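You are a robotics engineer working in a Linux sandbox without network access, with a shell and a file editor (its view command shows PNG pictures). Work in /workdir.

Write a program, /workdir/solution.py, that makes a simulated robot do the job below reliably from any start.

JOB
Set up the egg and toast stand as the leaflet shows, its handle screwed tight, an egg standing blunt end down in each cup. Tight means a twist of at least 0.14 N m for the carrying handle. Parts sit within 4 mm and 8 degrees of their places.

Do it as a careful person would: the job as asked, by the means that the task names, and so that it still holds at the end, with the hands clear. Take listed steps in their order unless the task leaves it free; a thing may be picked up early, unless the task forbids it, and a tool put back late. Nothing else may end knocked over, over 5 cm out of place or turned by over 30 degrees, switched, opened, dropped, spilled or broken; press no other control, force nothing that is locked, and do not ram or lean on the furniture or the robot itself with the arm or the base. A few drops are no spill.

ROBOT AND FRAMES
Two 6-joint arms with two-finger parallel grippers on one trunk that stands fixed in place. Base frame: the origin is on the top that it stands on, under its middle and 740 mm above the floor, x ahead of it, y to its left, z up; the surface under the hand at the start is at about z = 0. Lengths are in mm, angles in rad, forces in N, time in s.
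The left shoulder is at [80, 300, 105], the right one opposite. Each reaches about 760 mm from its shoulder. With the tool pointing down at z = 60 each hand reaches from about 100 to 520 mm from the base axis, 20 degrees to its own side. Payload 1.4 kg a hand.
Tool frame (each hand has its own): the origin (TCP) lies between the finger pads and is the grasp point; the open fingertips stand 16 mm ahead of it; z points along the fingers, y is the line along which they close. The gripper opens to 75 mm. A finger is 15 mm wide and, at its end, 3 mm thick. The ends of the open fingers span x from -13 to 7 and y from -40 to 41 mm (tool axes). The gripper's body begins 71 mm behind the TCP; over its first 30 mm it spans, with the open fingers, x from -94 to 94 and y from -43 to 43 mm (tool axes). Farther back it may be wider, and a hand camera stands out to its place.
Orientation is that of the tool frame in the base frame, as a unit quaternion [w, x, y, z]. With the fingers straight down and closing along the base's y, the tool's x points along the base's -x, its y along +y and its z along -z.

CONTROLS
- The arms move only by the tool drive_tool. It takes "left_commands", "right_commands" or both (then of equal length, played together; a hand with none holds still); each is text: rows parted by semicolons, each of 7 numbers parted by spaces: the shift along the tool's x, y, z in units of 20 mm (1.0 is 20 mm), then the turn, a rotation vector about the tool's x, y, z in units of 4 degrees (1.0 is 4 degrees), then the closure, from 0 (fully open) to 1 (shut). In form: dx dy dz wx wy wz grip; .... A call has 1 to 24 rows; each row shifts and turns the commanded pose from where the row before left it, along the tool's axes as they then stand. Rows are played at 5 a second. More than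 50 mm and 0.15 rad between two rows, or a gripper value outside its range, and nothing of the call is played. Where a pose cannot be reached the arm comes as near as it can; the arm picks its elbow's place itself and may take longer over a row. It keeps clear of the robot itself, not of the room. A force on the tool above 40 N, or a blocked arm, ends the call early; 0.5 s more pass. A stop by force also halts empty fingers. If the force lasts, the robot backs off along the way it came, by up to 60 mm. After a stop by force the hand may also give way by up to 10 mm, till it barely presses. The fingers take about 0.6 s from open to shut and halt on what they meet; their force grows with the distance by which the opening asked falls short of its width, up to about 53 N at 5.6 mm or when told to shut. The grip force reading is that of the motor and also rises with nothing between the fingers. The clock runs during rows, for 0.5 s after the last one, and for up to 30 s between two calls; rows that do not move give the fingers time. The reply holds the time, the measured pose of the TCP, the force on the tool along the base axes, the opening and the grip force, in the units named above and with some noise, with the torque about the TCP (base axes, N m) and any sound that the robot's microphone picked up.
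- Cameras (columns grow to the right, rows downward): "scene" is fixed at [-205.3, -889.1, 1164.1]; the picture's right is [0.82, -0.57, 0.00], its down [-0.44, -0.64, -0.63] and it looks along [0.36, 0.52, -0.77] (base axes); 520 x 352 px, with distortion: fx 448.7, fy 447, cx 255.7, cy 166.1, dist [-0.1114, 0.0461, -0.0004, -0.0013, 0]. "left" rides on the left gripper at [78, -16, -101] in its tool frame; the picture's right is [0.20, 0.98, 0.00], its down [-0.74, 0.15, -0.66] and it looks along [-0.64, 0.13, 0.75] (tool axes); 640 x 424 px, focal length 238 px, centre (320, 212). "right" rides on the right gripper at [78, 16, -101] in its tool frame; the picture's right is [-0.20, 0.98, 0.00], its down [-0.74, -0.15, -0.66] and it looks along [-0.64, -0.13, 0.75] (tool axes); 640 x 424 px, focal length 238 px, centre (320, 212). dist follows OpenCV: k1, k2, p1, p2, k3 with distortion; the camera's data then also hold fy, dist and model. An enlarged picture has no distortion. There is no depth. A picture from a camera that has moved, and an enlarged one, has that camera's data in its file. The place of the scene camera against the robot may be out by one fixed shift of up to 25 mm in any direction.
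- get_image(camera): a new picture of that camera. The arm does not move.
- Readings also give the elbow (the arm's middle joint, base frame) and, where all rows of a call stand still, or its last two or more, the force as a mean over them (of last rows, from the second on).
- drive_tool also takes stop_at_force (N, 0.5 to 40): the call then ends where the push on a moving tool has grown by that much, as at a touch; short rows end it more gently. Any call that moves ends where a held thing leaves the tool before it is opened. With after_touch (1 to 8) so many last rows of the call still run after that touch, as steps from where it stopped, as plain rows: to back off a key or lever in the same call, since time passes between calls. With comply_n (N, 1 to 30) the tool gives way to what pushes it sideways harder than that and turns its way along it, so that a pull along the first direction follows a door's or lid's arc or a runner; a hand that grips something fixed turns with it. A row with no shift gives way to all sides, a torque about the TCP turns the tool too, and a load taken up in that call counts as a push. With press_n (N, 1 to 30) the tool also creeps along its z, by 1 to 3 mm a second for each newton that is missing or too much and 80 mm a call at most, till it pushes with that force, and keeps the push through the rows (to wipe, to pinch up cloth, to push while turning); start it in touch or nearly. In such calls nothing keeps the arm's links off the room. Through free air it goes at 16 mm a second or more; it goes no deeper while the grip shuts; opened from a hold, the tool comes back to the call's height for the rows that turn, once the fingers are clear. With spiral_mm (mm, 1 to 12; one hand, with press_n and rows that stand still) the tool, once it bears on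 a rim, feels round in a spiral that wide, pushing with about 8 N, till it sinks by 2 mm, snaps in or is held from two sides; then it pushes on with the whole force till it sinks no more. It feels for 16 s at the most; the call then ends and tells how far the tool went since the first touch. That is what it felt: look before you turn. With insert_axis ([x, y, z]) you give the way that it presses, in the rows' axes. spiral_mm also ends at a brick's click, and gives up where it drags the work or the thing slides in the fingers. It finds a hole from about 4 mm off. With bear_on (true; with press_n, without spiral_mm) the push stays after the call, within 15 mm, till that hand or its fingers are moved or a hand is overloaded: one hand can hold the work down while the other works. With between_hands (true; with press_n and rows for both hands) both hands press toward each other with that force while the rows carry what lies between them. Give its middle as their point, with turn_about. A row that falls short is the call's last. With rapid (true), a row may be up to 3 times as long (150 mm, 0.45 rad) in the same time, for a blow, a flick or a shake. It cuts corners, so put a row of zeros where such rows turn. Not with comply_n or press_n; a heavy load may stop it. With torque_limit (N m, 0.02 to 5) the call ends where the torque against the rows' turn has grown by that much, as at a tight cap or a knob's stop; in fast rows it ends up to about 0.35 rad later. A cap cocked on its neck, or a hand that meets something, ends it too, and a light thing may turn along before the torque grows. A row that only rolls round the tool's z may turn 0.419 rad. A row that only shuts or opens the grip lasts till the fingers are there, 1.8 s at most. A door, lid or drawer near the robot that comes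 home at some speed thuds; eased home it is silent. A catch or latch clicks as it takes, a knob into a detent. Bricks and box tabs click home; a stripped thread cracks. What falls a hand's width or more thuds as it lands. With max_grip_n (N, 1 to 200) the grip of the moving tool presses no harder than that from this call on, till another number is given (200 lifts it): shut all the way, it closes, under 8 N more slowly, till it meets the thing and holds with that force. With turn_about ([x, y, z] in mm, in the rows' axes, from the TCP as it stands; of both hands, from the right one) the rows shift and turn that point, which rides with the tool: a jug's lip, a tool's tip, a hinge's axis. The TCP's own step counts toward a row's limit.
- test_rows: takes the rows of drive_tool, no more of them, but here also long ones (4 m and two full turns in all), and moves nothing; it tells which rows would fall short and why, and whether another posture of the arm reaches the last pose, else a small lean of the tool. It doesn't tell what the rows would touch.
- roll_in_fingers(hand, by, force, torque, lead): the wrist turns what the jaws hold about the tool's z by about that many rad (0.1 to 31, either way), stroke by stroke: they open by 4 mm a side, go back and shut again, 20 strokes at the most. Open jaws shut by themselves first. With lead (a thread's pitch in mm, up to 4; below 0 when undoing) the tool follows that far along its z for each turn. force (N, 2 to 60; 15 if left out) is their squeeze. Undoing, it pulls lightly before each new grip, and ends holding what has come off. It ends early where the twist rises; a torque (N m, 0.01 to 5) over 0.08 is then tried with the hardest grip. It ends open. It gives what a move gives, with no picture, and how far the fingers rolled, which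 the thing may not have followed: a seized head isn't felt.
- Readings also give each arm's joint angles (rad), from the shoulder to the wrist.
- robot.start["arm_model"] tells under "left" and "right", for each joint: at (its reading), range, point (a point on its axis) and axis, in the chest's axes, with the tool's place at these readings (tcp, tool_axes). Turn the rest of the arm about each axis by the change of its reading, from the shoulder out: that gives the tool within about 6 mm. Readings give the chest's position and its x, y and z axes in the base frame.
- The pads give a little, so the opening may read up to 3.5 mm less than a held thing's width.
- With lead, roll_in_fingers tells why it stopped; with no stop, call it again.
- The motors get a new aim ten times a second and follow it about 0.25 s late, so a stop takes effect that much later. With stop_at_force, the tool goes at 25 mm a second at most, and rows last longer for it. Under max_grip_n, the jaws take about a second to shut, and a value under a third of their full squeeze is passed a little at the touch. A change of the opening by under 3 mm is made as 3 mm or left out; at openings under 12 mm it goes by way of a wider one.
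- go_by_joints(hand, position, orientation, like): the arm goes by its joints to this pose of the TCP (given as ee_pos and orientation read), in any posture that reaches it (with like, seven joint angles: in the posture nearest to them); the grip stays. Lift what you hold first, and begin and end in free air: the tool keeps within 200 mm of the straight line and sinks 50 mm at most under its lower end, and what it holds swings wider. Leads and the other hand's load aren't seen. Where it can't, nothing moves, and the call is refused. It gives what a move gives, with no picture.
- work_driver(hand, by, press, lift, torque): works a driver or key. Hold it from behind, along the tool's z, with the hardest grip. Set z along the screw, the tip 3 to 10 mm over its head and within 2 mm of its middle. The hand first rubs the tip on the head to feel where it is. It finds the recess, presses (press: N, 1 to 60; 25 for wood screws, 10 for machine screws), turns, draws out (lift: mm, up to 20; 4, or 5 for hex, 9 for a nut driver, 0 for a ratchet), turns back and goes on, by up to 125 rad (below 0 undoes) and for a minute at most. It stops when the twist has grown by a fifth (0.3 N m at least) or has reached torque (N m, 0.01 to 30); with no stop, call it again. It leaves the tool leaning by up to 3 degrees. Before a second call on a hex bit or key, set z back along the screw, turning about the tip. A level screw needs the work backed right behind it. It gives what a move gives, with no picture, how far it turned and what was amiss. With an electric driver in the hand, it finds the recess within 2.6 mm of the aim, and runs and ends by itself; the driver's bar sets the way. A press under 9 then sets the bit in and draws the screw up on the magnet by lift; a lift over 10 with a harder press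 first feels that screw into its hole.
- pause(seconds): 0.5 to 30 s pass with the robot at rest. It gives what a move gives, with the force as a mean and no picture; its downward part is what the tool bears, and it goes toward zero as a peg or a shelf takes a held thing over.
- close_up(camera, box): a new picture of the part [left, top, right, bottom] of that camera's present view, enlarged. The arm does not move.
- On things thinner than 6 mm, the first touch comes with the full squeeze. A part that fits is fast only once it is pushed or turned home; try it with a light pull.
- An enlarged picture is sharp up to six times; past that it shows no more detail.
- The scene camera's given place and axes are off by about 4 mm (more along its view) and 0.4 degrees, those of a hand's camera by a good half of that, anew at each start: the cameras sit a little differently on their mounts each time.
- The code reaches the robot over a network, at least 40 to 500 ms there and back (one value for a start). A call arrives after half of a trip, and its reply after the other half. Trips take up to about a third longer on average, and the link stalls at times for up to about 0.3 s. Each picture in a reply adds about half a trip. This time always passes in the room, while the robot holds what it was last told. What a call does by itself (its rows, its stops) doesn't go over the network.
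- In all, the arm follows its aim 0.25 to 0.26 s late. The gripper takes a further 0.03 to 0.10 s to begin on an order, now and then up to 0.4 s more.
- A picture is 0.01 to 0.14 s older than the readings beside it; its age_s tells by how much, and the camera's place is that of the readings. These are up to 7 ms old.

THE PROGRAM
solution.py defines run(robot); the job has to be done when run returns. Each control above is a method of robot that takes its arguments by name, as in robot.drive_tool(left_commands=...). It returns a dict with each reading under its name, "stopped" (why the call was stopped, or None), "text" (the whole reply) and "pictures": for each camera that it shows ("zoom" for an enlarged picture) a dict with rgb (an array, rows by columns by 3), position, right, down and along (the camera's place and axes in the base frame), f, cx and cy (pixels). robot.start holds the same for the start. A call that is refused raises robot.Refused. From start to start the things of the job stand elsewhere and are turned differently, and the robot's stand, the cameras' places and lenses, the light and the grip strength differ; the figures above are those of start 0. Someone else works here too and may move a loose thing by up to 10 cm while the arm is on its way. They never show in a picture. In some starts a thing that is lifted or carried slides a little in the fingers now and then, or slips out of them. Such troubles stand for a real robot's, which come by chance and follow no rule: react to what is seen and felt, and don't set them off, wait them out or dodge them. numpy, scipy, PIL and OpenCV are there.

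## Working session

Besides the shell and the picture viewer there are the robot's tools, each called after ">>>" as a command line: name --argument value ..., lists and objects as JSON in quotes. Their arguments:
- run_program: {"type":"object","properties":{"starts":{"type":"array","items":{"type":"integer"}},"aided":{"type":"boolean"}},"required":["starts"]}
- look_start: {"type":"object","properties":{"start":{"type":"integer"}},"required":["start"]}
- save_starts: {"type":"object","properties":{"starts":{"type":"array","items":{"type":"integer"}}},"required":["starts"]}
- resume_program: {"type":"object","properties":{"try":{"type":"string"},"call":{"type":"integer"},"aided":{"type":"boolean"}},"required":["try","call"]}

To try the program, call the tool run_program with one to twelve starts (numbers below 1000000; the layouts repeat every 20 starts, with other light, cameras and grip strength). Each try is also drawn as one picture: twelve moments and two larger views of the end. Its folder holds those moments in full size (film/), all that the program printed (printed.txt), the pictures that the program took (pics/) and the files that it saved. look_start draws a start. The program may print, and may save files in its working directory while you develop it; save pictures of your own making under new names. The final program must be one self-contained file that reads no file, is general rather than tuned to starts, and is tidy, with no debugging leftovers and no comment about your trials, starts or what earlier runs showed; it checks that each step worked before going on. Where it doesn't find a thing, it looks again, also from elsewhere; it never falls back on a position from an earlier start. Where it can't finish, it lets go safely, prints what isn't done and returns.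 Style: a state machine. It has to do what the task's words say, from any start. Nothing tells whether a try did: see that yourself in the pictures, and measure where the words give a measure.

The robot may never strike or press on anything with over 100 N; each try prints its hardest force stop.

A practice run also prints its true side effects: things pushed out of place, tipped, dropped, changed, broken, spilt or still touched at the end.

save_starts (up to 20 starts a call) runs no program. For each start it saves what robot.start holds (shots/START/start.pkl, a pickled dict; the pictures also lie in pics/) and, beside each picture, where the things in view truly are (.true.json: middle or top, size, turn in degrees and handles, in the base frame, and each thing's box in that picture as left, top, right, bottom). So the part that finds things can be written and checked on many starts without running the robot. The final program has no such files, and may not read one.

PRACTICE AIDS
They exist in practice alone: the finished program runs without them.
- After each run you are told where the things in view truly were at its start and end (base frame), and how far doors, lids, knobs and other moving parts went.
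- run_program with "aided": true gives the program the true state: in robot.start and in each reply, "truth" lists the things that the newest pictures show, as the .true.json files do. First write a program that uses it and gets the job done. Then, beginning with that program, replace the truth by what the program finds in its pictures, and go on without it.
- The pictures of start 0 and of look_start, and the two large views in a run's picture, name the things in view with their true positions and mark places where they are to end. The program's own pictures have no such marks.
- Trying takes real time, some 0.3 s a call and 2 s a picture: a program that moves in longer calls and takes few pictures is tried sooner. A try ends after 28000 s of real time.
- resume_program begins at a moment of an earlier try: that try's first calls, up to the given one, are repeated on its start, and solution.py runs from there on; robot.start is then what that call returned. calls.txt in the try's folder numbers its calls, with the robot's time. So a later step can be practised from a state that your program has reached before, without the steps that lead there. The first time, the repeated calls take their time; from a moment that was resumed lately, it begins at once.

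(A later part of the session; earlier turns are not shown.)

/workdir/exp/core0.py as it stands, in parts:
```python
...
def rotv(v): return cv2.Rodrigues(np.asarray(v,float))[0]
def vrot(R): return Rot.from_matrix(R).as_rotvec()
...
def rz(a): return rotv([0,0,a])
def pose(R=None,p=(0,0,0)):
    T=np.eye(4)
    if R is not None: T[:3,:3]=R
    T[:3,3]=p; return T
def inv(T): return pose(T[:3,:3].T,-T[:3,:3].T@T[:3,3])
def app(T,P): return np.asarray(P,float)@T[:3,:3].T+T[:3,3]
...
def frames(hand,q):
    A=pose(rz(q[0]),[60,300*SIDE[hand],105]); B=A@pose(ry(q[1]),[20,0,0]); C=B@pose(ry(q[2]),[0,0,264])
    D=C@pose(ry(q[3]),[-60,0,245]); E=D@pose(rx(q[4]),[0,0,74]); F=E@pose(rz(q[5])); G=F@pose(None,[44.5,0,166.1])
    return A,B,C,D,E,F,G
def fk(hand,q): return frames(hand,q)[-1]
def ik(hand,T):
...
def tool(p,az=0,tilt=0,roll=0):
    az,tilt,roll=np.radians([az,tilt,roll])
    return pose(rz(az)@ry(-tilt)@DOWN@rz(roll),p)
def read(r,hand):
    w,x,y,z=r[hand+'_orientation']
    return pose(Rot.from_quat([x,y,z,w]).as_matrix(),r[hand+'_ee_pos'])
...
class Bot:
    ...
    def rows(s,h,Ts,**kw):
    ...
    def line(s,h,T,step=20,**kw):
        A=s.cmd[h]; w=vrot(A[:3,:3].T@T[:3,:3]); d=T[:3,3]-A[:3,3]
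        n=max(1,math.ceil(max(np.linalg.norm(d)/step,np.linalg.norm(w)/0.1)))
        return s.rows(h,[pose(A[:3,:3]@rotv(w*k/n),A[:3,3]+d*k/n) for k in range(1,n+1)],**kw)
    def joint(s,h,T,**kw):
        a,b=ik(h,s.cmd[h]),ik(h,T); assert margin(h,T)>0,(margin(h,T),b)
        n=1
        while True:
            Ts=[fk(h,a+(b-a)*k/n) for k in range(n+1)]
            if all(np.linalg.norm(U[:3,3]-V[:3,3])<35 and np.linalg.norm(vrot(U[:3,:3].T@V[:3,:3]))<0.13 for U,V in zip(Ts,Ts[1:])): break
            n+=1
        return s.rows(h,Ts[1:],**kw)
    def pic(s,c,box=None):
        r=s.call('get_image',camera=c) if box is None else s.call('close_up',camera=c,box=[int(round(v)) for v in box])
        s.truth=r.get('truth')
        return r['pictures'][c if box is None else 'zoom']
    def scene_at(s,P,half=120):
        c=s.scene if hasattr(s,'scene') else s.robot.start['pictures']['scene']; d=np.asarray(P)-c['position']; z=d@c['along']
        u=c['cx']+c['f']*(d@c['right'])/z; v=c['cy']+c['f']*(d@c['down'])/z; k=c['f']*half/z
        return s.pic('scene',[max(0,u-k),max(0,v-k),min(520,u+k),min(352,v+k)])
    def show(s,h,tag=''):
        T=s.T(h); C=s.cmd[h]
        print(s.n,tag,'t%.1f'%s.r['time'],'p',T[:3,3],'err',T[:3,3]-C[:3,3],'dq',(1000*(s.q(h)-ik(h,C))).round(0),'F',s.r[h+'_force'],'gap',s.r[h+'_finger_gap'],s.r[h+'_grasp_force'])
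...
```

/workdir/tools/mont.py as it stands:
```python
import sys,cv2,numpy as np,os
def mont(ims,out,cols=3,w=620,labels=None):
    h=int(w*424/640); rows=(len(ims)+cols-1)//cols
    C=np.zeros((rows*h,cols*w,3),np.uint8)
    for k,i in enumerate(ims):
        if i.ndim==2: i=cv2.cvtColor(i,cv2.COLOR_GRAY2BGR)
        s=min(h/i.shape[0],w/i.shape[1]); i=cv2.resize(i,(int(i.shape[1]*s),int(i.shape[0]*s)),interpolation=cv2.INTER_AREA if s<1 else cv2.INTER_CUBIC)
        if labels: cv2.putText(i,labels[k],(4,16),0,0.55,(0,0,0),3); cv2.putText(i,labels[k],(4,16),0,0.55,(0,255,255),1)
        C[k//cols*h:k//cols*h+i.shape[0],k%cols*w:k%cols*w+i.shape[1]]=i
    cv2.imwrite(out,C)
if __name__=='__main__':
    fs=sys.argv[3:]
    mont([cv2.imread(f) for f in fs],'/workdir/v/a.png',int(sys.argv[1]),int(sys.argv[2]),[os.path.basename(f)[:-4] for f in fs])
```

View /workdir/v/a.png

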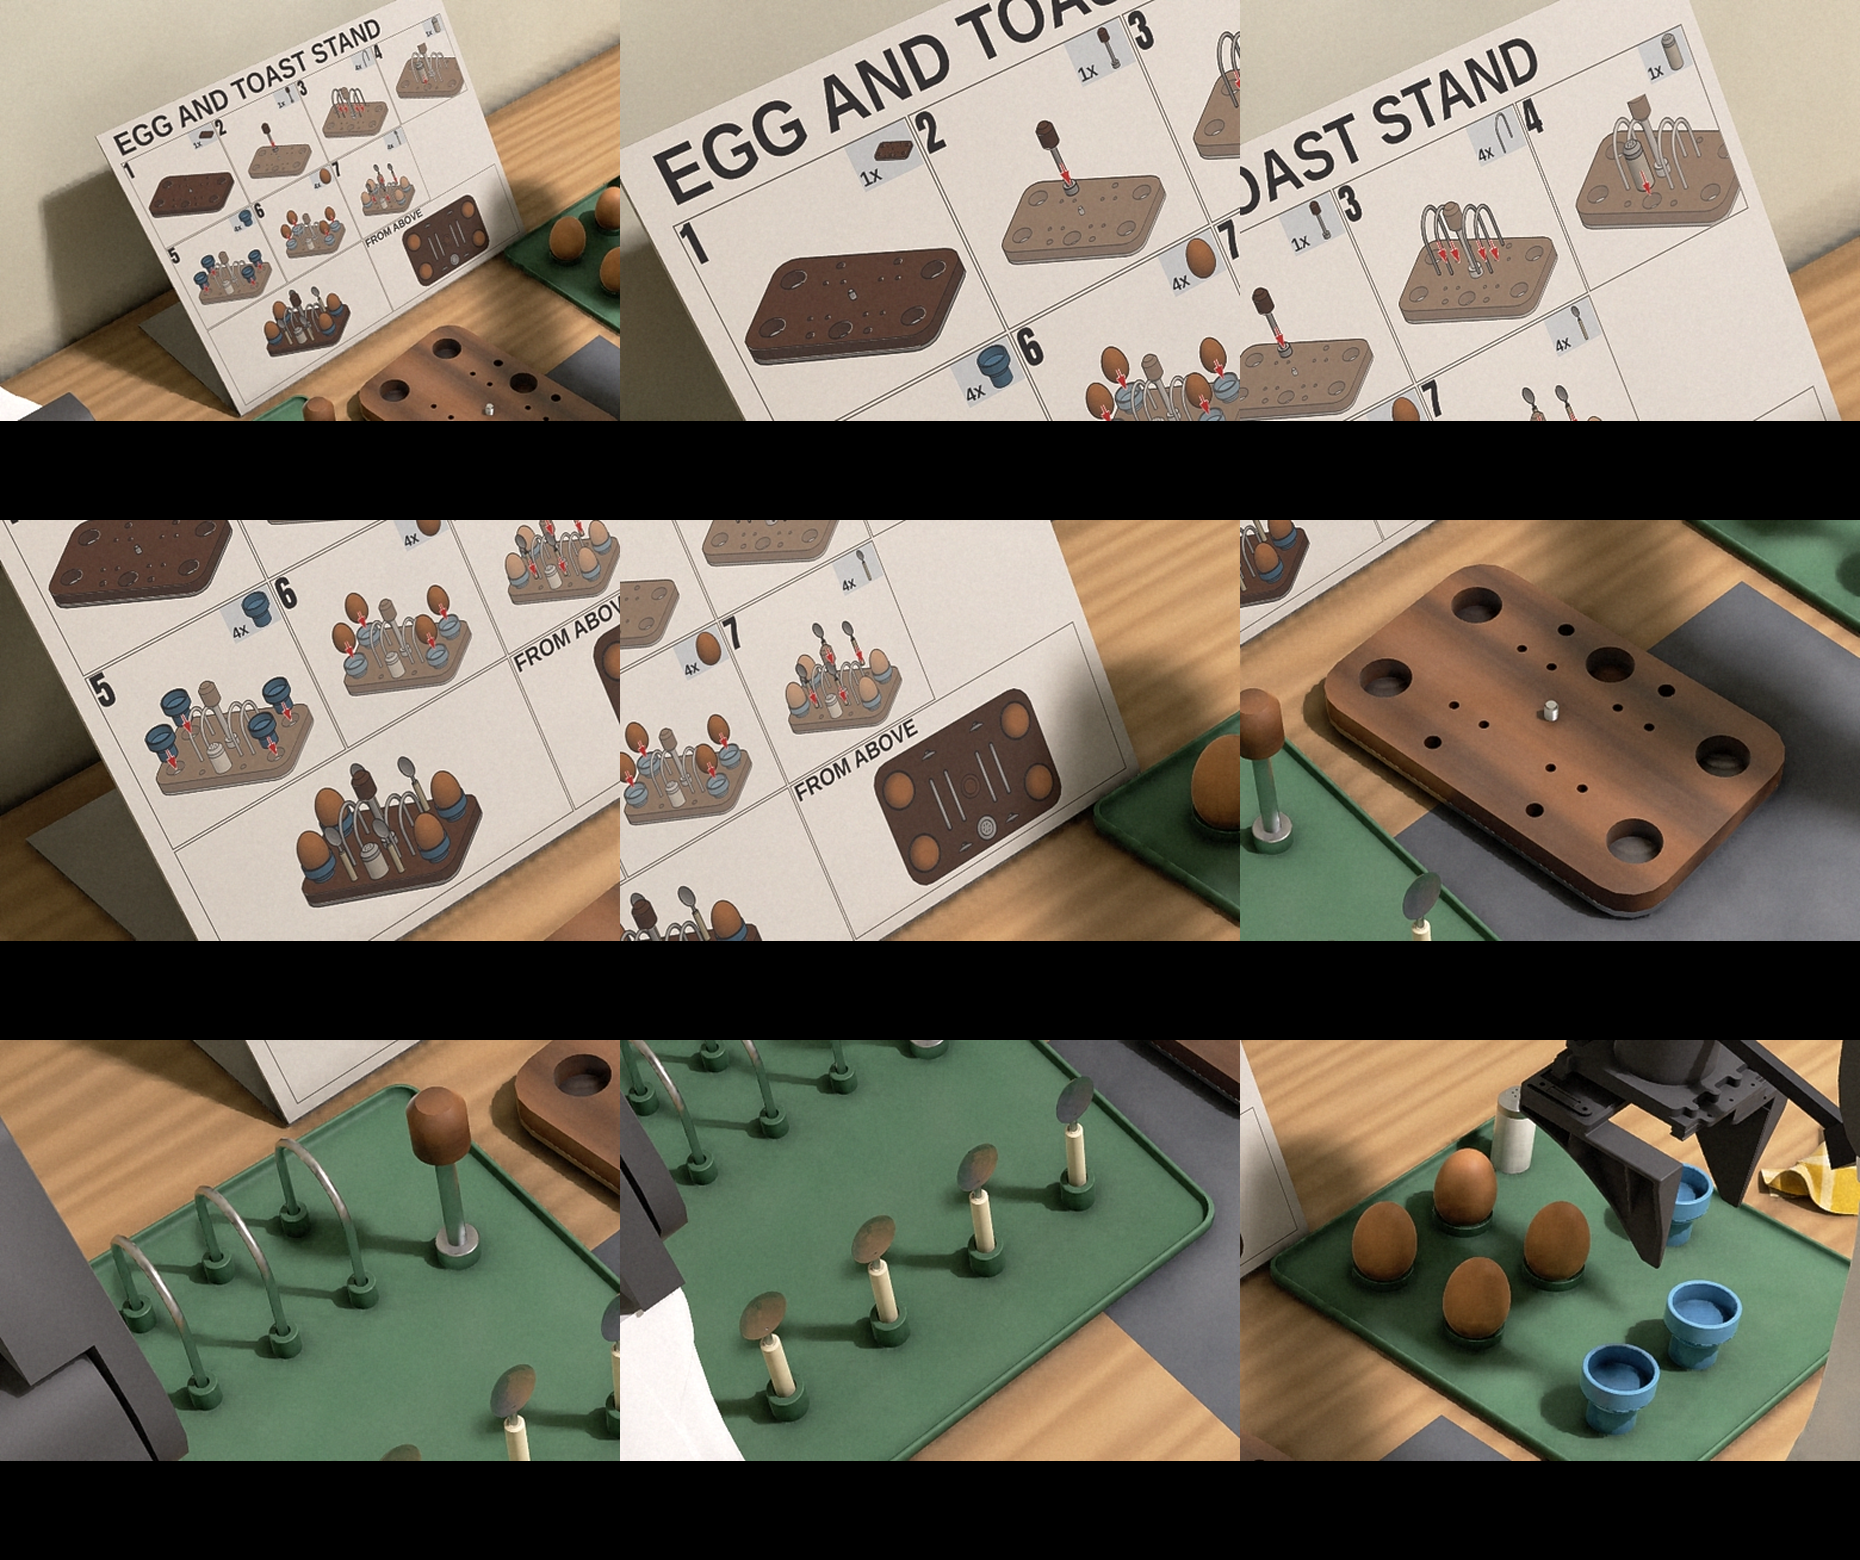

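```bash
cd /workdir; rm v/a.png; ls runs/003*/pics/*.png | xargs -n1 basename | tr '\n' ' '; sed -n 60,68p runs/003*/calls.txt; F=($(ls runs/003*/pics/*.png | tail -25)); python3 tools/mont.py 3 520 ${F[0]} ${F[1]} ${F[6]} ${F[9]} ${F[13]} ${F[24]}
```

```text
000_left.png 000_right.png 000_scene.png 074_right.png 078_right.png 081_right.png 083_right.png 086_right.png 089_right.png 092_right.png 094_right.png 096_right.png 099_right.png 101_right.png 104_right.png 106_right.png 109_right.png 111_right.png 114_right.png 116_right.png 118_right.png 121_right.png 123_right.png 125_right.png 128_right.png 130_right.png 132_right.png 135_zoom.png 60 59.6 s drive_tool
61 60.5 s drive_tool
62 64.6 s drive_tool
63 64.8 s get_image
64 70.5 s drive_tool
65 72.5 s drive_tool
66 72.7 s get_image
67 75.7 s drive_tool
68 75.9 s get_image
```

View /workdir/v/a.png

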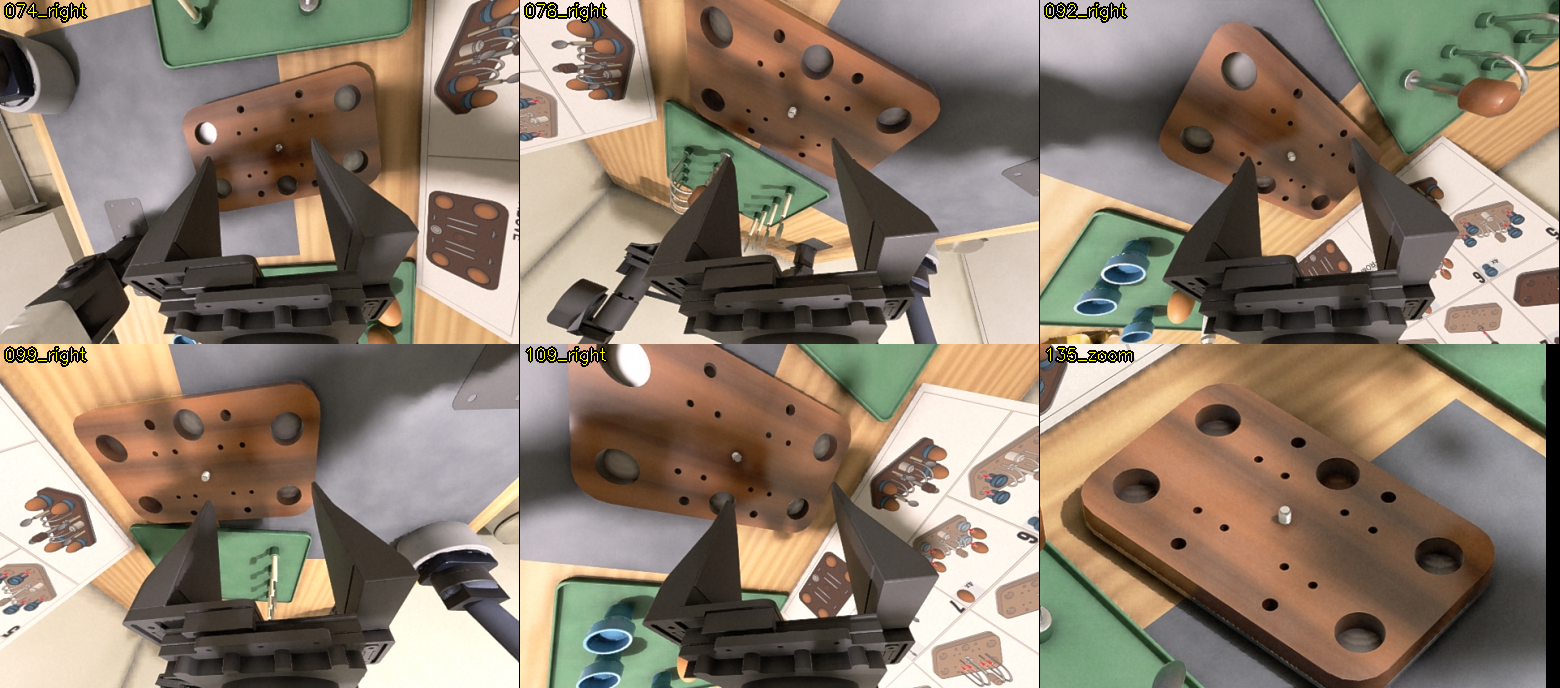

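```bash
cd /workdir; sed -i 's/44\.5/44.0/g; s/166\.1/166.3/g' exp/core0.py; cat > exp/vis0.py <<'EOF'
import glob,json
from scipy import ndimage as ndi
from scipy.optimize import least_squares
class Cam:
    def __init__(s,p):
        s.rgb=p.get('rgb'); U,_,V=np.linalg.svd(np.array([p['right'],p['down'],p['along']]).T)
        s.T=pose(U@V,p['position']); s.f=np.array([p['f'],p.get('fy',p['f'])]); s.c=np.array([p['cx'],p['cy']]); s.dist=p.get('dist')
    def pix(s,Pc):
        x=Pc[...,:2]/np.maximum(Pc[...,2:],1)
        if s.dist is not None:
            k1,k2,p1,p2,k3=s.dist; r=(x*x).sum(-1); a,b=x[...,0],x[...,1]; g=1+k1*r+k2*r*r+k3*r**3
            x=np.stack([a*g+2*p1*a*b+p2*(r+2*a*a),b*g+p1*(r+2*b*b)+2*p2*a*b],-1)
        return x*s.f+s.c-0.5
    def proj(s,P,T=None): return s.pix(app(inv(s.T if T is None else T),P))
    def sample(s,uv,img=None):
        return cv2.remap(s.rgb if img is None else img,uv[...,0].astype('f4'),uv[...,1].astype('f4'),cv2.INTER_LINEAR)
    def plane(s,M,xr,yr,res,T=None):
        X,Y=np.meshgrid(np.arange(xr[0],xr[1],res),np.arange(yr[1],yr[0],-res))
        uv=s.proj(app(M,np.stack([X,Y,0*X],-1)),T)
        return cv2.remap(s.rgb,uv[...,0].astype('f4'),uv[...,1].astype('f4'),cv2.INTER_CUBIC)
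def load(run):
    d=glob.glob(f'/workdir/runs/{run:03d}_*')[0]; L=pickle.load(open(d+'/log.pkl','rb'))
    fs=sorted([f for f in glob.glob(d+'/pics/*.png') if '/000_' not in f],key=lambda f:int(f.split('/')[-1].split('_')[0]))
    out=[]
    for e in L:
        for c,p in e['pics'].items():
            f=fs[len(out)]; p['rgb']=cv2.imread(f)[...,::-1].copy(); C=Cam(p); C.e=e; C.name=e['kw']['camera']; C.file=f; out.append(C)
    return L,out
def gridded(im,xr,yr,res,step=10):
    im=im[...,::-1].copy(); o=im.copy()
    for x in range(int(np.ceil(xr[0]/step))*step,int(xr[1]),step):
        u=int(round((x-xr[0])/res)); cv2.line(o,(u,0),(u,9999),(255,255,0),1)
    for y in range(int(np.ceil(yr[0]/step))*step,int(yr[1]),step):
        v=int(round((yr[1]-y)/res)); cv2.line(o,(0,v),(9999,v),(255,255,0),1)
    im=cv2.addWeighted(im,0.7,o,0.3,0)
    for x in range(int(np.ceil(xr[0]/step/2))*step*2,int(xr[1]),2*step): cv2.putText(im,str(x),(int((x-xr[0])/res)-8,10),0,0.35,(0,255,255),1)
    for y in range(int(np.ceil(yr[0]/step))*step,int(yr[1]),step): cv2.putText(im,str(y),(0,int((yr[1]-y)/res)+4),0,0.35,(0,255,255),1)
    return im
EOF
cat exp/core0.py exp/vis0.py > exp/lib0.py
python3 - <<'EOF'
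import sys; sys.path.insert(0,'exp')
from lib0 import *
L,C=load(3)
im=C[-1].plane(pose(rz(np.radians(5)),[338,-147,24]),(-130,130),(-85,85),0.25)
cv2.imwrite('v/a.png',gridded(im,(-130,130),(-85,85),0.25))
EOF
```

```text
(no output)
```

View /workdir/v/a.png

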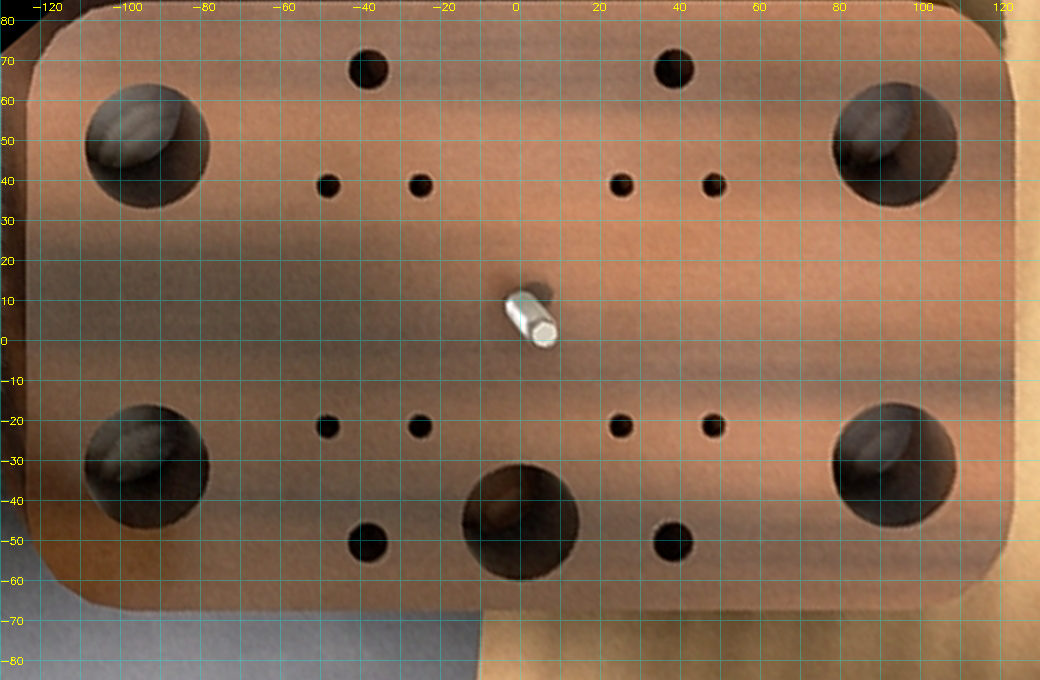

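```bash
cd /workdir
cat >> exp/vis0.py <<'EOF'
HOLES=np.array([(sx*x,sy*y,r) for x,y,r in ((93,40,15.5),(25,30,3),(48,30,3),(38,59,5)) for sx in (1,-1) for sy in (1,-1)]+[(0,-54,14.5)])
def rims(H=HOLES):
    P,N,I=[],[],[]
    for i,(x,y,r) in enumerate(H):
        n=32 if r>10 else 16; a=np.arange(n)*2*np.pi/n; d=np.stack([np.cos(a),np.sin(a),0*a],1)
        P.append([x,y,0]+r*d); N.append(d); I+= [i]*n
    return np.vstack(P),np.vstack(N),np.array(I)
RP,RN,RI=rims(); RT=np.cross([0,0,1],RN)
def unit(v): return v/np.maximum(np.linalg.norm(v,axis=-1,keepdims=True),1e-9)
def contour(C,M):
    u=C.pix(app(M,RP)); t=unit(C.pix(app(M,RP+0.1*RT))-u); n=np.stack([t[:,1],-t[:,0]],1)
    n*=np.sign(((C.pix(app(M,RP+0.1*RN))-u)*n).sum(1))[:,None]; return u,n
def twist(x): return pose(rotv(x[3:6]),x[:3])
def fitbase(C,M,R=40):
    g=np.log(C.rgb[...,0].astype('f4')+12); gs=cv2.GaussianBlur(g,(0,0),1.3); gy,gx=np.gradient(gs); m=np.hypot(gx,gy)+0.05
    gx=np.pad(gx/m,2*R); gy=np.pad(gy/m,2*R); best=(-1,)
    c=M[:3,3]; ax=unit(c)
    for a in np.radians(np.arange(-6,6.1,1.5)):
      for s in (0.94,0.97,1,1.03,1.06):
        M2=pose(rotv(ax*a),c*(s-1))@M; u,n=contour(C,M2); S=np.zeros((2*R+1,2*R+1),'f4')
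        for (x,y),(a_,b_) in zip(np.round(u[::2]).astype(int),n[::2]):
            if -R<=x<640+R-1 and -R<=y<424+R-1: S+=a_*gx[y+R:y+3*R+1,x+R:x+3*R+1]+b_*gy[y+R:y+3*R+1,x+R:x+3*R+1]
        j,i=np.unravel_index(S.argmax(),S.shape)
        if S.max()>best[0]: best=(S.max(),M2,np.array([i-R,j-R]))
    _,M,d=best; u=C.pix(app(M,RP))+d
    M=M@twist(least_squares(lambda x:np.r_[(C.pix(app(M@twist(x),RP[::8]))-u[::8]).ravel(),x[3:]*30],np.zeros(6)).x)
    img=C.rgb[...,0].astype('f4')
    for w in (7,5,4,3,2,2):
        u,n=contour(C,M); k=np.arange(-w-1,w+1.01,0.5); pr=C.sample(u[:,None]+k[None,:,None]*n[:,None],img)
        D=ndi.gaussian_filter1d(pr,1.2,axis=1,order=1,mode='nearest'); j=D[:,2:-2].argmax(1)+2; i=np.arange(len(u)); a,b_,c_=D[i,j-1],D[i,j],D[i,j+1]
        off=k[j]+0.25*np.clip((a-c_)/np.minimum(a-2*b_+c_,-1e-6),-1,1); ok=(b_>2)&(b_>=a)&(b_>=c_)&(u>w+2).all(1)&(u<[638-w,422-w]).all(1); e=u+off[:,None]*n
        f=lambda x:((C.pix(app(M@twist(x),RP))-e)*n).sum(1)[ok]
        r=least_squares(f,np.zeros(6),loss='cauchy',f_scale=w/6); M=M@twist(r.x)
    good=ok.copy(); good[ok]=abs(r.fun)<0.7
    return M,good,e,n,np.std(r.fun[abs(r.fun)<0.7])
EOF
cat exp/core0.py exp/vis0.py > exp/lib0.py
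python3 - <<'EOF'
import sys; sys.path.insert(0,'exp')
from lib0 import *
L,Cs=load(3)
B=pose(rz(np.radians(5)),[338,-147,24]); out=[]
for C in Cs[:-1]:
    M,good,e,n,sd=fitbase(C,inv(C.T)@B)
    Tr=read(C.e['state'],'right'); X=inv(Tr)@C.T; Tt=B@inv(M)@inv(X); q=ik('right',Tr)
    print(good.sum(),'%.2f'%sd,'q',q,'dp',(Tt-Tr)[:3,3].round(1),'dw',np.degrees(vrot(Tt[:3,:3]@Tr[:3,:3].T)).round(1),'dq',(1000*(ik('right',Tt)-q)).round(0))
    out.append((q,Tr,Tt,X,M,good,e,n,ik('right',C.e['cmd']['right'])))
print(np.round(X,4).tolist())
pickle.dump(out,open('exp/cal3.pkl','wb'))
EOF
```

```text
272 0.21 q [ 0.13  0.05  1.83  1.28 -0.49  1.69] dp [-1.3  5.5  4.8] dw [ 0.5 -3.3  0.6] dq [ 19. -44.  28. -47.  -0.  11.]
317 0.19 q [ 0.44 -0.15  2.    1.05 -0.2  -1.76] dp [-0.5  0.8  4.7] dw [ 0.9 -2.6  0.2] dq [  6. -44.  32. -36.   6.   1.]
326 0.19 q [ 0.4   0.15  1.58  1.35 -0.14 -0.46] dp [-5.1  3.8  0.7] dw [ 1.2 -2.6  0.7] dq [ 18. -58.  59. -51.  -1.   6.]
337 0.18 q [ 1.16 -0.13  1.92  1.3   0.52 -1.16] dp [-7.7  4.9  1.7] dw [ 2.1 -0.7  0.1] dq [ 37. -18.   6.  -7.   0.  39.]
314 0.18 q [ 0.25 -0.08  1.91  1.13 -0.06  0.61] dp [-4.5  6.2  2.5] dw [ 0.6 -2.8  0.7] dq [ 29. -55.  41. -37.   5.  16.]
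328 0.18 q [ 0.65 -0.15  1.74  1.4  -0.   -1.51] dp [-2.4  3.1  3.3] dw [ 1.7 -2.1  0.3] dq [ 16. -40.  27. -33.   1.  10.]
299 0.22 q [ 0.38  0.03  1.87  1.1  -0.21  0.97] dp [-5.1  7.5  3.1] dw [ 1.  -2.8  0.6] dq [ 33. -51.  42. -47.   7.  21.]
307 0.19 q [ 0.37 -0.2   2.04  1.15 -0.09  0.71] dp [-5.2  7.3  3.1] dw [ 1.3 -2.5  0.7] dq [ 36. -53.  31. -30.   0.  24.]
322 0.17 q [ 0.6   0.14  1.54  1.33 -0.01  0.1 ] dp [-6.5  6.   0.8] dw [ 1.6 -2.1  0.3] dq [ 27. -50.  52. -48.   2.  21.]
345 0.19 q [ 0.65 -0.08  1.93  1.25 -0.02 -1.08] dp [-3.1  3.2  1.4] dw [ 1.5 -2.1  0.3] dq [ 19. -45.  33. -34.   3.  14.]
347 0.20 q [ 0.65 -0.3   1.95  1.04  0.12  0.85] dp [-7.6  8.5  4.5] dw [ 1.5 -2.   0.6] dq [ 50. -38.  21. -22.  19.  35.]
331 0.20 q [ 0.79 -0.09  1.86  1.34  0.24 -1.49] dp [-3.4  4.2  2.7] dw [ 1.9 -1.7  0.2] dq [ 20. -36.  21. -27.  -1.  17.]
321 0.20 q [ 0.22  0.11  1.82  1.2  -0.4   0.43] dp [-5.1  4.5  1.3] dw [ 0.6 -3.   0.7] dq [ 21. -59.  51. -51.   2.  10.]
298 0.22 q [ 0.18  0.1   1.85  0.98 -0.28  1.09] dp [-4.   6.5  5. ] dw [ 0.5 -3.   0.7] dq [ 24. -53.  44. -48.   4.  11.]
333 0.18 q [ 0.47 -0.06  1.9   1.11 -0.11 -1.48] dp [-1.4  1.2  3.7] dw [ 1.2 -2.4  0.4] dq [  5. -46.  36. -37.  -0.  -1.]
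304 0.19 q [ 0.86 -0.04  2.05  0.97  0.55 -0.75] dp [-7.5  3.5  1.5] dw [ 1.8 -1.4  0.2] dq [ 30. -38.  28. -15.   3.  30.]
314 0.19 q [ 0.2  -0.05  1.86  1.35 -0.15  0.28] dp [-4.   4.6  0.3] dw [ 0.6 -3.   0.6] dq [ 23. -59.  44. -41.   1.  12.]
282 0.15 q [ 0.42  0.09  1.75  1.08 -0.1   0.31] dp [-5.5  5.   2.2] dw [ 1.1 -2.5  0.5] dq [ 22. -54.  52. -47.   3.  14.]
321 0.17 q [ 0.78  0.24  1.6   1.31  0.33 -0.23] dp [-6.8  5.8 -1.2] dw [ 1.9 -1.7  0.2] dq [ 26. -40.  47. -43.  -2.  25.]
336 0.17 q [ 0.85 -0.06  1.68  1.37  0.13 -0.62] dp [-6.6  5.4  1.3] dw [ 1.8 -1.7  0.3] dq [ 34. -37.  30. -31.   7.  29.]
343 0.19 q [ 0.57 -0.09  1.78  1.26 -0.02 -1.32] dp [-2.9  3.3  3.7] dw [ 1.2 -2.3  0.6] dq [ 19. -44.  32. -34.   6.   7.]
332 0.20 q [ 0.51 -0.    1.72  1.33  0.15  1.44] dp [-4.6 11.4  2.7] dw [ 1.5 -2.4  0.8] dq [ 43. -35.  28. -37.   2.  30.]
349 0.18 q [ 0.78 -0.22  1.95  1.13  0.44 -0.39] dp [-7.9  4.7  1.2] dw [ 1.8 -1.6  0.3] dq [ 38. -40.  27. -13.   7.  35.]
342 0.18 q [ 0.96 -0.3   2.13  1.28  0.49 -1.36] dp [-5.8  4.7  2.7] dw [ 2.1 -1.3  0.2] dq [ 37. -28.   7.  -4.  -1.  38.]
[[-0.2031, -0.7389, -0.6425, 78.6134], [0.9792, -0.1539, -0.1325, 14.7925], [-0.001, -0.656, 0.7547, -101.1463], [0.0, 0.0, 0.0, 1.0]]
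```

```bash
cd /workdir; python3 - <<'EOF'
import sys; sys.path.insert(0,'exp')
from lib0 import *
D=pickle.load(open('exp/cal3.pkl','rb'))
def res(x,use):
    x=x*use; out=[]
    for q,Tr,Tt,X,M,good,e,n,qc in D:
        F=frames('right',q); 
        g=np.zeros(6)
        pts=[(F[2][:3,3],1.0,2),(F[3][:3,3],0.8,3),(F[4][:3,3],0.4,4),(app(F[5],[0,0,60]),0.9,6)]
        ax=[F[0][:3,2],F[1][:3,1],F[2][:3,1],F[3][:3,1],F[4][:3,0],F[5][:3,2]]
        for j in range(6):
            for p,m,k in pts:
                if j<k: g[j]+=np.cross(p-F[j][:3,3],[0,0,-9.81*m/1000])@ax[j]
        T=twist(x[:6]*[1,1,1,1e-3,1e-3,1e-3])@fk('right',q+x[6:12]/1000+x[18:24]*g/1000+x[24:30]*np.tanh((q-qc)/0.003)/1000)@twist(x[12:18]*[1,1,1,1e-3,1e-3,1e-3])
        E=T@inv(Tt); p=app(Tt,[0,0,80])
        out.append(np.r_[app(E,p)-p,vrot(E[:3,:3])*100])
    return np.array(out)
for name,idx in dict(joint=[0,1,2,*range(6,12)],jt=[0,1,2,*range(6,18)],jtw=range(18),jtg=[0,1,2,*range(6,24)],jtb=[0,1,2,*range(6,18),*range(24,30)],jtgb=[0,1,2,*range(6,30)],no_w=range(6,30)).items():
    use=np.zeros(30); use[list(idx)]=1
    r=least_squares(lambda x:np.r_[res(x,use).ravel(),x*0.005],np.zeros(30))
    print(name,res(r.x,use).std(0)); print(r.x.round(1).reshape(5,6).tolist())
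EOF
```

```text
joint [1.95 2.5  1.15 0.25 0.49 0.37]
[[-6.5, 0.2, 0.5, -0.0, -0.0, 0.0], [8.9, -22.5, 15.5, -37.4, -3.0, 3.9], [0.0, 0.0, 0.0, 0.0, 0.0, 0.0], [0.0, 0.0, 0.0, 0.0, 0.0, 0.0], [0.0, 0.0, 0.0, 0.0, 0.0, 0.0]]
jt [0.43 0.54 0.38 0.22 0.23 0.32]
[[-11.1, 1.2, -1.2, -0.0, 0.0, -0.0], [-2.5, -4.4, 0.7, -45.0, -3.8, -5.5], [4.0, 1.4, -2.3, -0.8, 1.7, -5.5], [0.0, 0.0, 0.0, 0.0, 0.0, 0.0], [0.0, 0.0, 0.0, 0.0, 0.0, 0.0]]
jtw [0.39 0.5  0.33 0.19 0.16 0.31]
[[-10.3, -0.7, -2.8, -8.4, 1.6, -1.7], [1.5, -9.3, 1.6, -46.3, -7.0, -3.7], [4.1, 1.2, -2.0, -1.6, 2.0, -3.7], [0.0, 0.0, 0.0, 0.0, 0.0, 0.0], [0.0, 0.0, 0.0, 0.0, 0.0, 0.0]]
jtg [0.43 0.5  0.28 0.19 0.19 0.31]
[[-11.1, 1.4, 1.2, 0.0, -0.0, 0.0], [-3.2, -9.7, 16.8, -49.6, -3.8, -5.8], [4.0, 1.5, -0.6, -0.9, 2.4, -5.9], [0.0, 0.7, -2.2, 10.0, 12.1, 0.0], [0.0, 0.0, 0.0, 0.0, 0.0, 0.0]]
jtb [0.35 0.38 0.25 0.16 0.18 0.13]
[[-11.8, 1.0, -2.1, -0.0, 0.0, 0.0], [-3.2, -1.1, -5.1, -42.2, -3.6, -5.9], [3.9, 1.5, -2.6, -0.8, 1.3, -6.0], [-0.0, -0.0, -0.0, -0.0, -0.0, -0.0], [3.0, -0.4, 0.1, 0.4, 1.1, 1.6]]
jtgb [0.32 0.36 0.24 0.14 0.14 0.12]
[[-12.6, 0.5, 1.2, -0.0, -0.0, -0.0], [-2.9, 1.9, -0.1, -49.4, -3.4, -5.8], [3.9, 1.6, -0.5, -0.8, 2.0, -5.8], [0.0, -0.2, -0.3, 9.4, 10.5, -0.0], [3.0, -0.5, 0.0, -0.2, 1.1, 1.4]]
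no_w [0.92 0.92 0.52 0.49 0.59 0.32]
[[0.0, 0.0, 0.0, 0.0, 0.0, 0.0], [21.0, -43.3, 86.1, -71.1, -0.8, 5.6], [3.3, 1.4, -8.9, -3.0, 0.5, 5.4], [0.0, 2.4, -5.8, 7.0, 6.5, -0.0], [0.2, -1.4, 0.6, -1.1, -1.2, 3.9]]
```

```bash
cd /workdir
cat > exp/e2.py <<'EOF'
def main(b):
    h='left'
    b.joint('right',tool([150,-550,190],-70,20))
    P=np.array([480,230,420.]); v=P-[-166.4,370.5,825.8]; az=np.degrees(np.arctan2(v[1],v[0])); el=np.degrees(np.arctan2(-v[2],np.hypot(*v[:2])))
    b.joint(h,tool([420,300,220],0,30))
    for roll,g in ((0,0),(0,0.93),(90,0.93)):
        b.grip[h]=g
        T=tool(P,az,180-el,roll); b.joint(h,T); b.rows(h,[T]*5); b.show(h)
        b.scene_at(app(T,[0,0,-90]),130); b.scene_at(app(T,[0,0,-30]),55); b.pic(h)
    b.joint(h,tool([250,550,250],50,50))
    b.scene_at([430,10,60],65); b.scene_at([438,155,45],60); b.scene_at([261,84,57],60); b.scene_at([273,-397,25],70); b.scene_at([463,-480,31],70); b.scene_at([463,-570,31],70); b.scene_at([350,110,31],190)
    b.grip[h]=0
    b.joint(h,tool([330,330,200],0,20,-90)); b.pic(h)
    b.joint(h,tool([360,200,200],-20,20,-70)); b.pic(h)
    b.joint(h,tool([400,110,200],-30,20,30)); b.pic(h)
    b.joint(h,tool([450,110,160],-20,30,0)); b.pic(h)
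    b.joint(h,tool([400,-50,200],-45,25,0)); b.pic(h)
    b.joint(h,tool([330,-100,200],-55,25,0)); b.pic(h)
    b.joint(h,tool([330,-50,200],-55,25,90)); b.pic(h)
    b.joint(h,tool([280,-50,200],-55,25,-90)); b.pic(h)
    b.joint(h,tool([330,-140,120],-60,45,0)); b.pic(h)
    b.joint(h,tool([330,-100,200],-55,25,0))
EOF
cat exp/core0.py exp/e2.py > solution.py
```

```text
(no output)
```

>>> run_program --starts '[4]' --aided true

```text
start 4: the program crashed; ended at 5 s after 2 calls; force stops 0; side effects: none; picture: runs/004_start4/film.png
truly, at the start (base frame, mm): cruet base middle [338.0, -147.0, 17.0], turned 5.0 degrees; toast hoop middle [440.0, 200.0, 47.0], turned -93.0 degrees; egg cup middle [273.0, -397.0, 25.0], turned -90.0 degrees; boiled egg middle [463.0, -400.0, 31.0], turned -90.0 degrees; egg spoon middle [267.0, 204.0, 57.0], turned -93.0 degrees; toast hoop middle [438.0, 155.0, 47.0], turned -93.0 degrees; egg cup middle [273.0, -480.0, 25.0], turned -90.0 degrees; boiled egg middle [385.0, -400.0, 31.0], turned -90.0 degrees; egg spoon middle [264.0, 144.0, 57.0], turned -93.0 degrees; toast hoop middle [436.0, 110.0, 47.0], turned -93.0 degrees; boiled egg middle [463.0, -480.0, 31.0], turned -90.0 degrees; egg spoon middle [261.0, 84.0, 57.0], turned -93.0 degrees; toast hoop middle [433.0, 65.0, 47.0], turned -93.0 degrees; egg cup middle [357.0, -567.0, 25.0], turned -90.0 degrees; boiled egg middle [385.0, -480.0, 31.0], turned -90.0 degrees; egg spoon middle [258.0, 24.0, 57.0], turned -93.0 degrees
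truly, at the end (base frame, mm): cruet base middle [338.0, -147.0, 17.0], turned 5.0 degrees; toast hoop middle [440.0, 200.0, 47.0], turned -93.0 degrees; egg cup middle [273.0, -397.0, 25.0], turned -90.0 degrees; boiled egg middle [463.0, -400.0, 31.0], turned -90.0 degrees; toast hoop middle [438.0, 155.0, 47.0], turned -93.0 degrees; egg cup middle [273.0, -480.0, 25.0], turned -90.0 degrees; boiled egg middle [385.0, -400.0, 31.0], turned -90.0 degrees; egg spoon middle [264.0, 144.0, 57.0], turned -93.0 degrees; toast hoop middle [436.0, 110.0, 47.0], turned -93.0 degrees; boiled egg middle [463.0, -480.0, 31.0], turned -90.0 degrees; egg spoon middle [261.0, 84.0, 57.0], turned -93.0 degrees; toast hoop middle [433.0, 65.0, 47.0], turned -93.0 degrees; egg cup middle [357.0, -567.0, 25.0], turned -90.0 degrees; boiled egg middle [385.0, -480.0, 31.0], turned -90.0 degrees; egg spoon middle [258.0, 24.0, 57.0], turned -93.0 degrees; salt pot middle [481.0, -552.0, 33.0], turned 34.0 degrees
Traceback (most recent call last):
  File "solution.py", line 94, in run
    try: main(b)
         ~~~~^^^
  File "solution.py", line 103, in main
    T=tool(P,az,180-el,roll); b.joint(h,T); b.rows(h,[T]*5); b.show(h)
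                              ~~~~~~~^^^^^
  File "solution.py", line 73, in joint
    a,b=ik(h,s.cmd[h]),ik(h,T); assert margin(h,T)>0,(margin(h,T),b)
                                       ^^^^^^^^^^^^^
AssertionError: (np.float64(-0.26606179137674), array([-0.14,  0.1 ,  2.25, -1.8 ,  0.04, -0.06]))
```

```bash
cd /workdir; rm v/a.png; python3 - <<'EOF'
import sys; sys.path.insert(0,'exp')
from lib0 import *
L,Cs=load(4)
ims=[]
for k,ax in ((0,1),(3,1),(6,0)):
    C=Cs[k]; T=read(C.e['state'],'left')
    q=ik('left',T)
    R=np.zeros((3,3)); R[ax,0]=1; R[2,1]=1; R[:,2]=np.cross(R[:,0],R[:,1])
    ims.append(gridded(C.plane(T@pose(R),(-120,120),(-220,40),0.4),(-120,120),(-220,40),0.4))
cv2.imwrite('v/a.png',(255*(np.hstack(ims)/255)**0.7).astype('u1'))
EOF
```

```text
Traceback (most recent call last):
  File "<stdin>", line 6, in <module>
IndexError: list index out of range
```

View /workdir/v/a.png

```text
The path /workdir/v/a.png does not exist. Please provide a valid path.
```

```bash
cd /workdir; sed -i 's/\[480,230,420.\]/[560,330,520.]/' exp/e2.py; cat exp/core0.py exp/e2.py > solution.py; cat > tools/dry.py <<'EOF'
import pickle,runpy,sys,os
class R:
    start=pickle.load(open('/workdir/shots/4/start.pkl','rb'))
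    def __getattr__(s,n): return lambda **k: dict(s.start,pictures=dict(s.start['pictures'],zoom=s.start['pictures']['left']))
os.chdir('/tmp'); runpy.run_path('/workdir/solution.py')['run'](R())
EOF
python3 tools/dry.py
```

```text
Traceback (most recent call last):
  File "/workdir/tools/dry.py", line 5, in <module>
    os.chdir('/tmp'); runpy.run_path('/workdir/solution.py')['run'](R())
                      ~~~~~~~~~~~~~~~~~~~~~~~~~~~~~~~~~~~~~~~~~~~~~^^^^^
  File "/workdir/solution.py", line 94, in run
    try: main(b)
         ~~~~^^^
  File "/workdir/solution.py", line 103, in main
    T=tool(P,az,180-el,roll); b.joint(h,T); b.rows(h,[T]*5); b.show(h)
                              ~~~~~~~^^^^^
  File "/workdir/solution.py", line 73, in joint
    a,b=ik(h,s.cmd[h]),ik(h,T); assert margin(h,T)>0,(margin(h,T),b)
                                       ^^^^^^^^^^^^^
AssertionError: (np.float64(-0.019163645483626812), array([ 0.09,  0.38,  1.57, -1.55,  0.06, -0.13]))
```

```bash
cd /workdir; sed -i 's/\[560,330,520.\]/[620,330,480.]/; s/180-el/172-el/' exp/e2.py; cat exp/core0.py exp/e2.py > solution.py; python3 tools/dry.py | cut -c1-50
```

```text
4  t0.0 p [398.5 295.6 122. ] err [-221.5  -34.4 -
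9  t0.0 p [398.5 295.6 122. ] err [-221.5  -34.4 -
14  t0.0 p [398.5 295.6 122. ] err [-221.5  -34.4 Traceback (most recent call last):
  File "/workdir/tools/dry.py", line 5, in <module>
    os.chdir('/tmp'); runpy.run_path('/workdir/solution.py')['run'](R())
                      ~~~~~~~~~~~~~~~~~~~~~~~~~~~~~~~~~~~~~~~~~~~~~^^^^^
  File "/workdir/solution.py", line 94, in run
    try: main(b)
         ~~~~^^^
  File "/workdir/solution.py", line 112, in main
    b.joint(h,tool([400,-50,200],-45,25,0)); b.pic(h)
    ~~~~~~~^^^^^^^^^^^^^^^^^^^^^^^^^^^^^^^^
  File "/workdir/solution.py", line 73, in joint
    a,b=ik(h,s.cmd[h]),ik(h,T); assert margin(h,T)>0,(margin(h,T),b)
                                       ^^^^^^^^^^^^^
AssertionError: (-1, None)
```

```bash
cd /workdir; sed -i 's/,25,/,33,/' exp/e2.py; cat exp/core0.py exp/e2.py > solution.py; python3 tools/dry.py | cut -c1-50
```

```text
4  t0.0 p [398.5 295.6 122. ] err [-221.5  -34.4 -
9  t0.0 p [398.5 295.6 122. ] err [-221.5  -34.4 -
14  t0.0 p [398.5 295.6 122. ] err [-221.5  -34.4 
```

>>> run_program --starts '[4]' --aided true

```text
start 4: the program crashed; ended at 11 s after 6 calls; force stops 0; side effects: none; picture: runs/005_start4/film.png
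truly, at the start (base frame, mm): cruet base middle [338.0, -147.0, 17.0], turned 5.0 degrees; toast hoop middle [440.0, 200.0, 47.0], turned -93.0 degrees; egg cup middle [273.0, -397.0, 25.0], turned -90.0 degrees; boiled egg middle [463.0, -400.0, 31.0], turned -90.0 degrees; egg spoon middle [267.0, 204.0, 57.0], turned -93.0 degrees; toast hoop middle [438.0, 155.0, 47.0], turned -93.0 degrees; egg cup middle [273.0, -480.0, 25.0], turned -90.0 degrees; boiled egg middle [385.0, -400.0, 31.0], turned -90.0 degrees; egg spoon middle [264.0, 144.0, 57.0], turned -93.0 degrees; toast hoop middle [436.0, 110.0, 47.0], turned -93.0 degrees; boiled egg middle [463.0, -480.0, 31.0], turned -90.0 degrees; egg spoon middle [261.0, 84.0, 57.0], turned -93.0 degrees; toast hoop middle [433.0, 65.0, 47.0], turned -93.0 degrees; egg cup middle [357.0, -567.0, 25.0], turned -90.0 degrees; boiled egg middle [385.0, -480.0, 31.0], turned -90.0 degrees; egg spoon middle [258.0, 24.0, 57.0], turned -93.0 degrees
truly, at the end (base frame, mm): cruet base middle [338.0, -147.0, 17.0], turned 5.0 degrees; toast hoop middle [440.0, 200.0, 47.0], turned -93.0 degrees; egg cup middle [273.0, -397.0, 25.0], turned -90.0 degrees; boiled egg middle [463.0, -400.0, 31.0], turned -90.0 degrees; egg spoon middle [267.0, 204.0, 57.0], turned -93.0 degrees; toast hoop middle [438.0, 155.0, 47.0], turned -93.0 degrees; egg cup middle [273.0, -480.0, 25.0], turned -90.0 degrees; boiled egg middle [385.0, -400.0, 31.0], turned -90.0 degrees; egg spoon middle [264.0, 144.0, 57.0], turned -93.0 degrees; toast hoop middle [436.0, 110.0, 47.0], turned -93.0 degrees; boiled egg middle [463.0, -480.0, 31.0], turned -90.0 degrees; egg spoon middle [261.0, 84.0, 57.0], turned -93.0 degrees; toast hoop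 middle [433.0, 65.0, 47.0], turned -93.0 degrees; egg cup middle [357.0, -567.0, 25.0], turned -90.0 degrees; boiled egg middle [385.0, -480.0, 31.0], turned -90.0 degrees; egg spoon middle [258.0, 24.0, 57.0], turned -93.0 degrees
4  t10.5 p [616.4 329.  487. ] err [-3.6 -1.   7. ] dq [ -4. -15.  -2.  13. -10.   9.] F [0.4, -0.4, 1.0] gap 75.0 0.1
Traceback (most recent call last):
  File "solution.py", line 94, in run
    try: main(b)
         ~~~~^^^
  File "solution.py", line 104, in main
    b.scene_at(app(T,[0,0,-90]),130); b.scene_at(app(T,[0,0,-30]),55); b.pic(h)
                                      ~~~~~~~~~~^^^^^^^^^^^^^^^^^^^^^
  File "solution.py", line 87, in scene_at
    return s.pic('scene',[max(0,u-k),max(0,v-k),min(520,u+k),min(352,v+k)])
           ~~~~~^^^^^^^^^^^^^^^^^^^^^^^^^^^^^^^^^^^^^^^^^^^^^^^^^^^^^^^^^^^
  File "solution.py", line 81, in pic
    r=s.call('get_image',camera=c) if box is None else s.call('close_up',camera=c,box=[int(round(v)) for v in box])
                                                       ~~~~~~^^^^^^^^^^^^^^^^^^^^^^^^^^^^^^^^^^^^^^^^^^^^^^^^^^^^^^
  File "solution.py", line 53, in call
    r=getattr(s.robot,name)(**kw); s.n+=1
Refused: -51 is not a number from 0 to 520
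```

```bash
cd /workdir; rm -f v/a.png; python3 - <<'EOF'
import sys; sys.path.insert(0,'exp')
from lib0 import *
L,Cs=load(5)
ims=[]
for k,ax in ((0,1),(3,1),(6,0)):
    C=Cs[k]; T=read(C.e['state'],'left')
    q=ik('left',T)
    R=np.zeros((3,3)); R[ax,0]=1; R[2,1]=1; R[:,2]=np.cross(R[:,0],R[:,1])
    ims.append(gridded(C.plane(T@pose(R),(-120,120),(-220,40),0.4),(-120,120),(-220,40),0.4))
cv2.imwrite('v/a.png',(255*(np.hstack(ims)/255)**0.7).astype('u1'))
EOF
```

```text
Traceback (most recent call last):
  File "<stdin>", line 6, in <module>
IndexError: list index out of range
```

View /workdir/v/a.png

```text
The path /workdir/v/a.png does not exist. Please provide a valid path.
```

```bash
cd /workdir; python3 - <<'EOF'
s=open('exp/e2.py').read()
i=s.index("    b.scene_at([430,10,60]")
s='''def main(b):
    h='right'
    b.joint('left',tool([250,550,250],50,50))
    b.joint(h,tool([300,-450,250],-30,40))
    P=np.array([330,60,300.])
    for roll,g in ((48,0),(-42,0),(-42,0.93),(48,0.93)):
        b.grip[h]=g
        T=tool(P,58,90,roll); b.joint(h,T); b.rows(h,[T]*5)
        b.scene_at(app(T,[0,0,-90]),135); b.scene_at(app(T,[0,0,-30]),55); b.pic(h)
    b.joint(h,tool([150,-550,250],-70,40))
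    h='left'
'''+s[i:]
open('exp/e2.py','w').write(s)
EOF
cat exp/core0.py exp/e2.py > solution.py; python3 tools/dry.py | cut -c1-50
```

```text
(no output)
```

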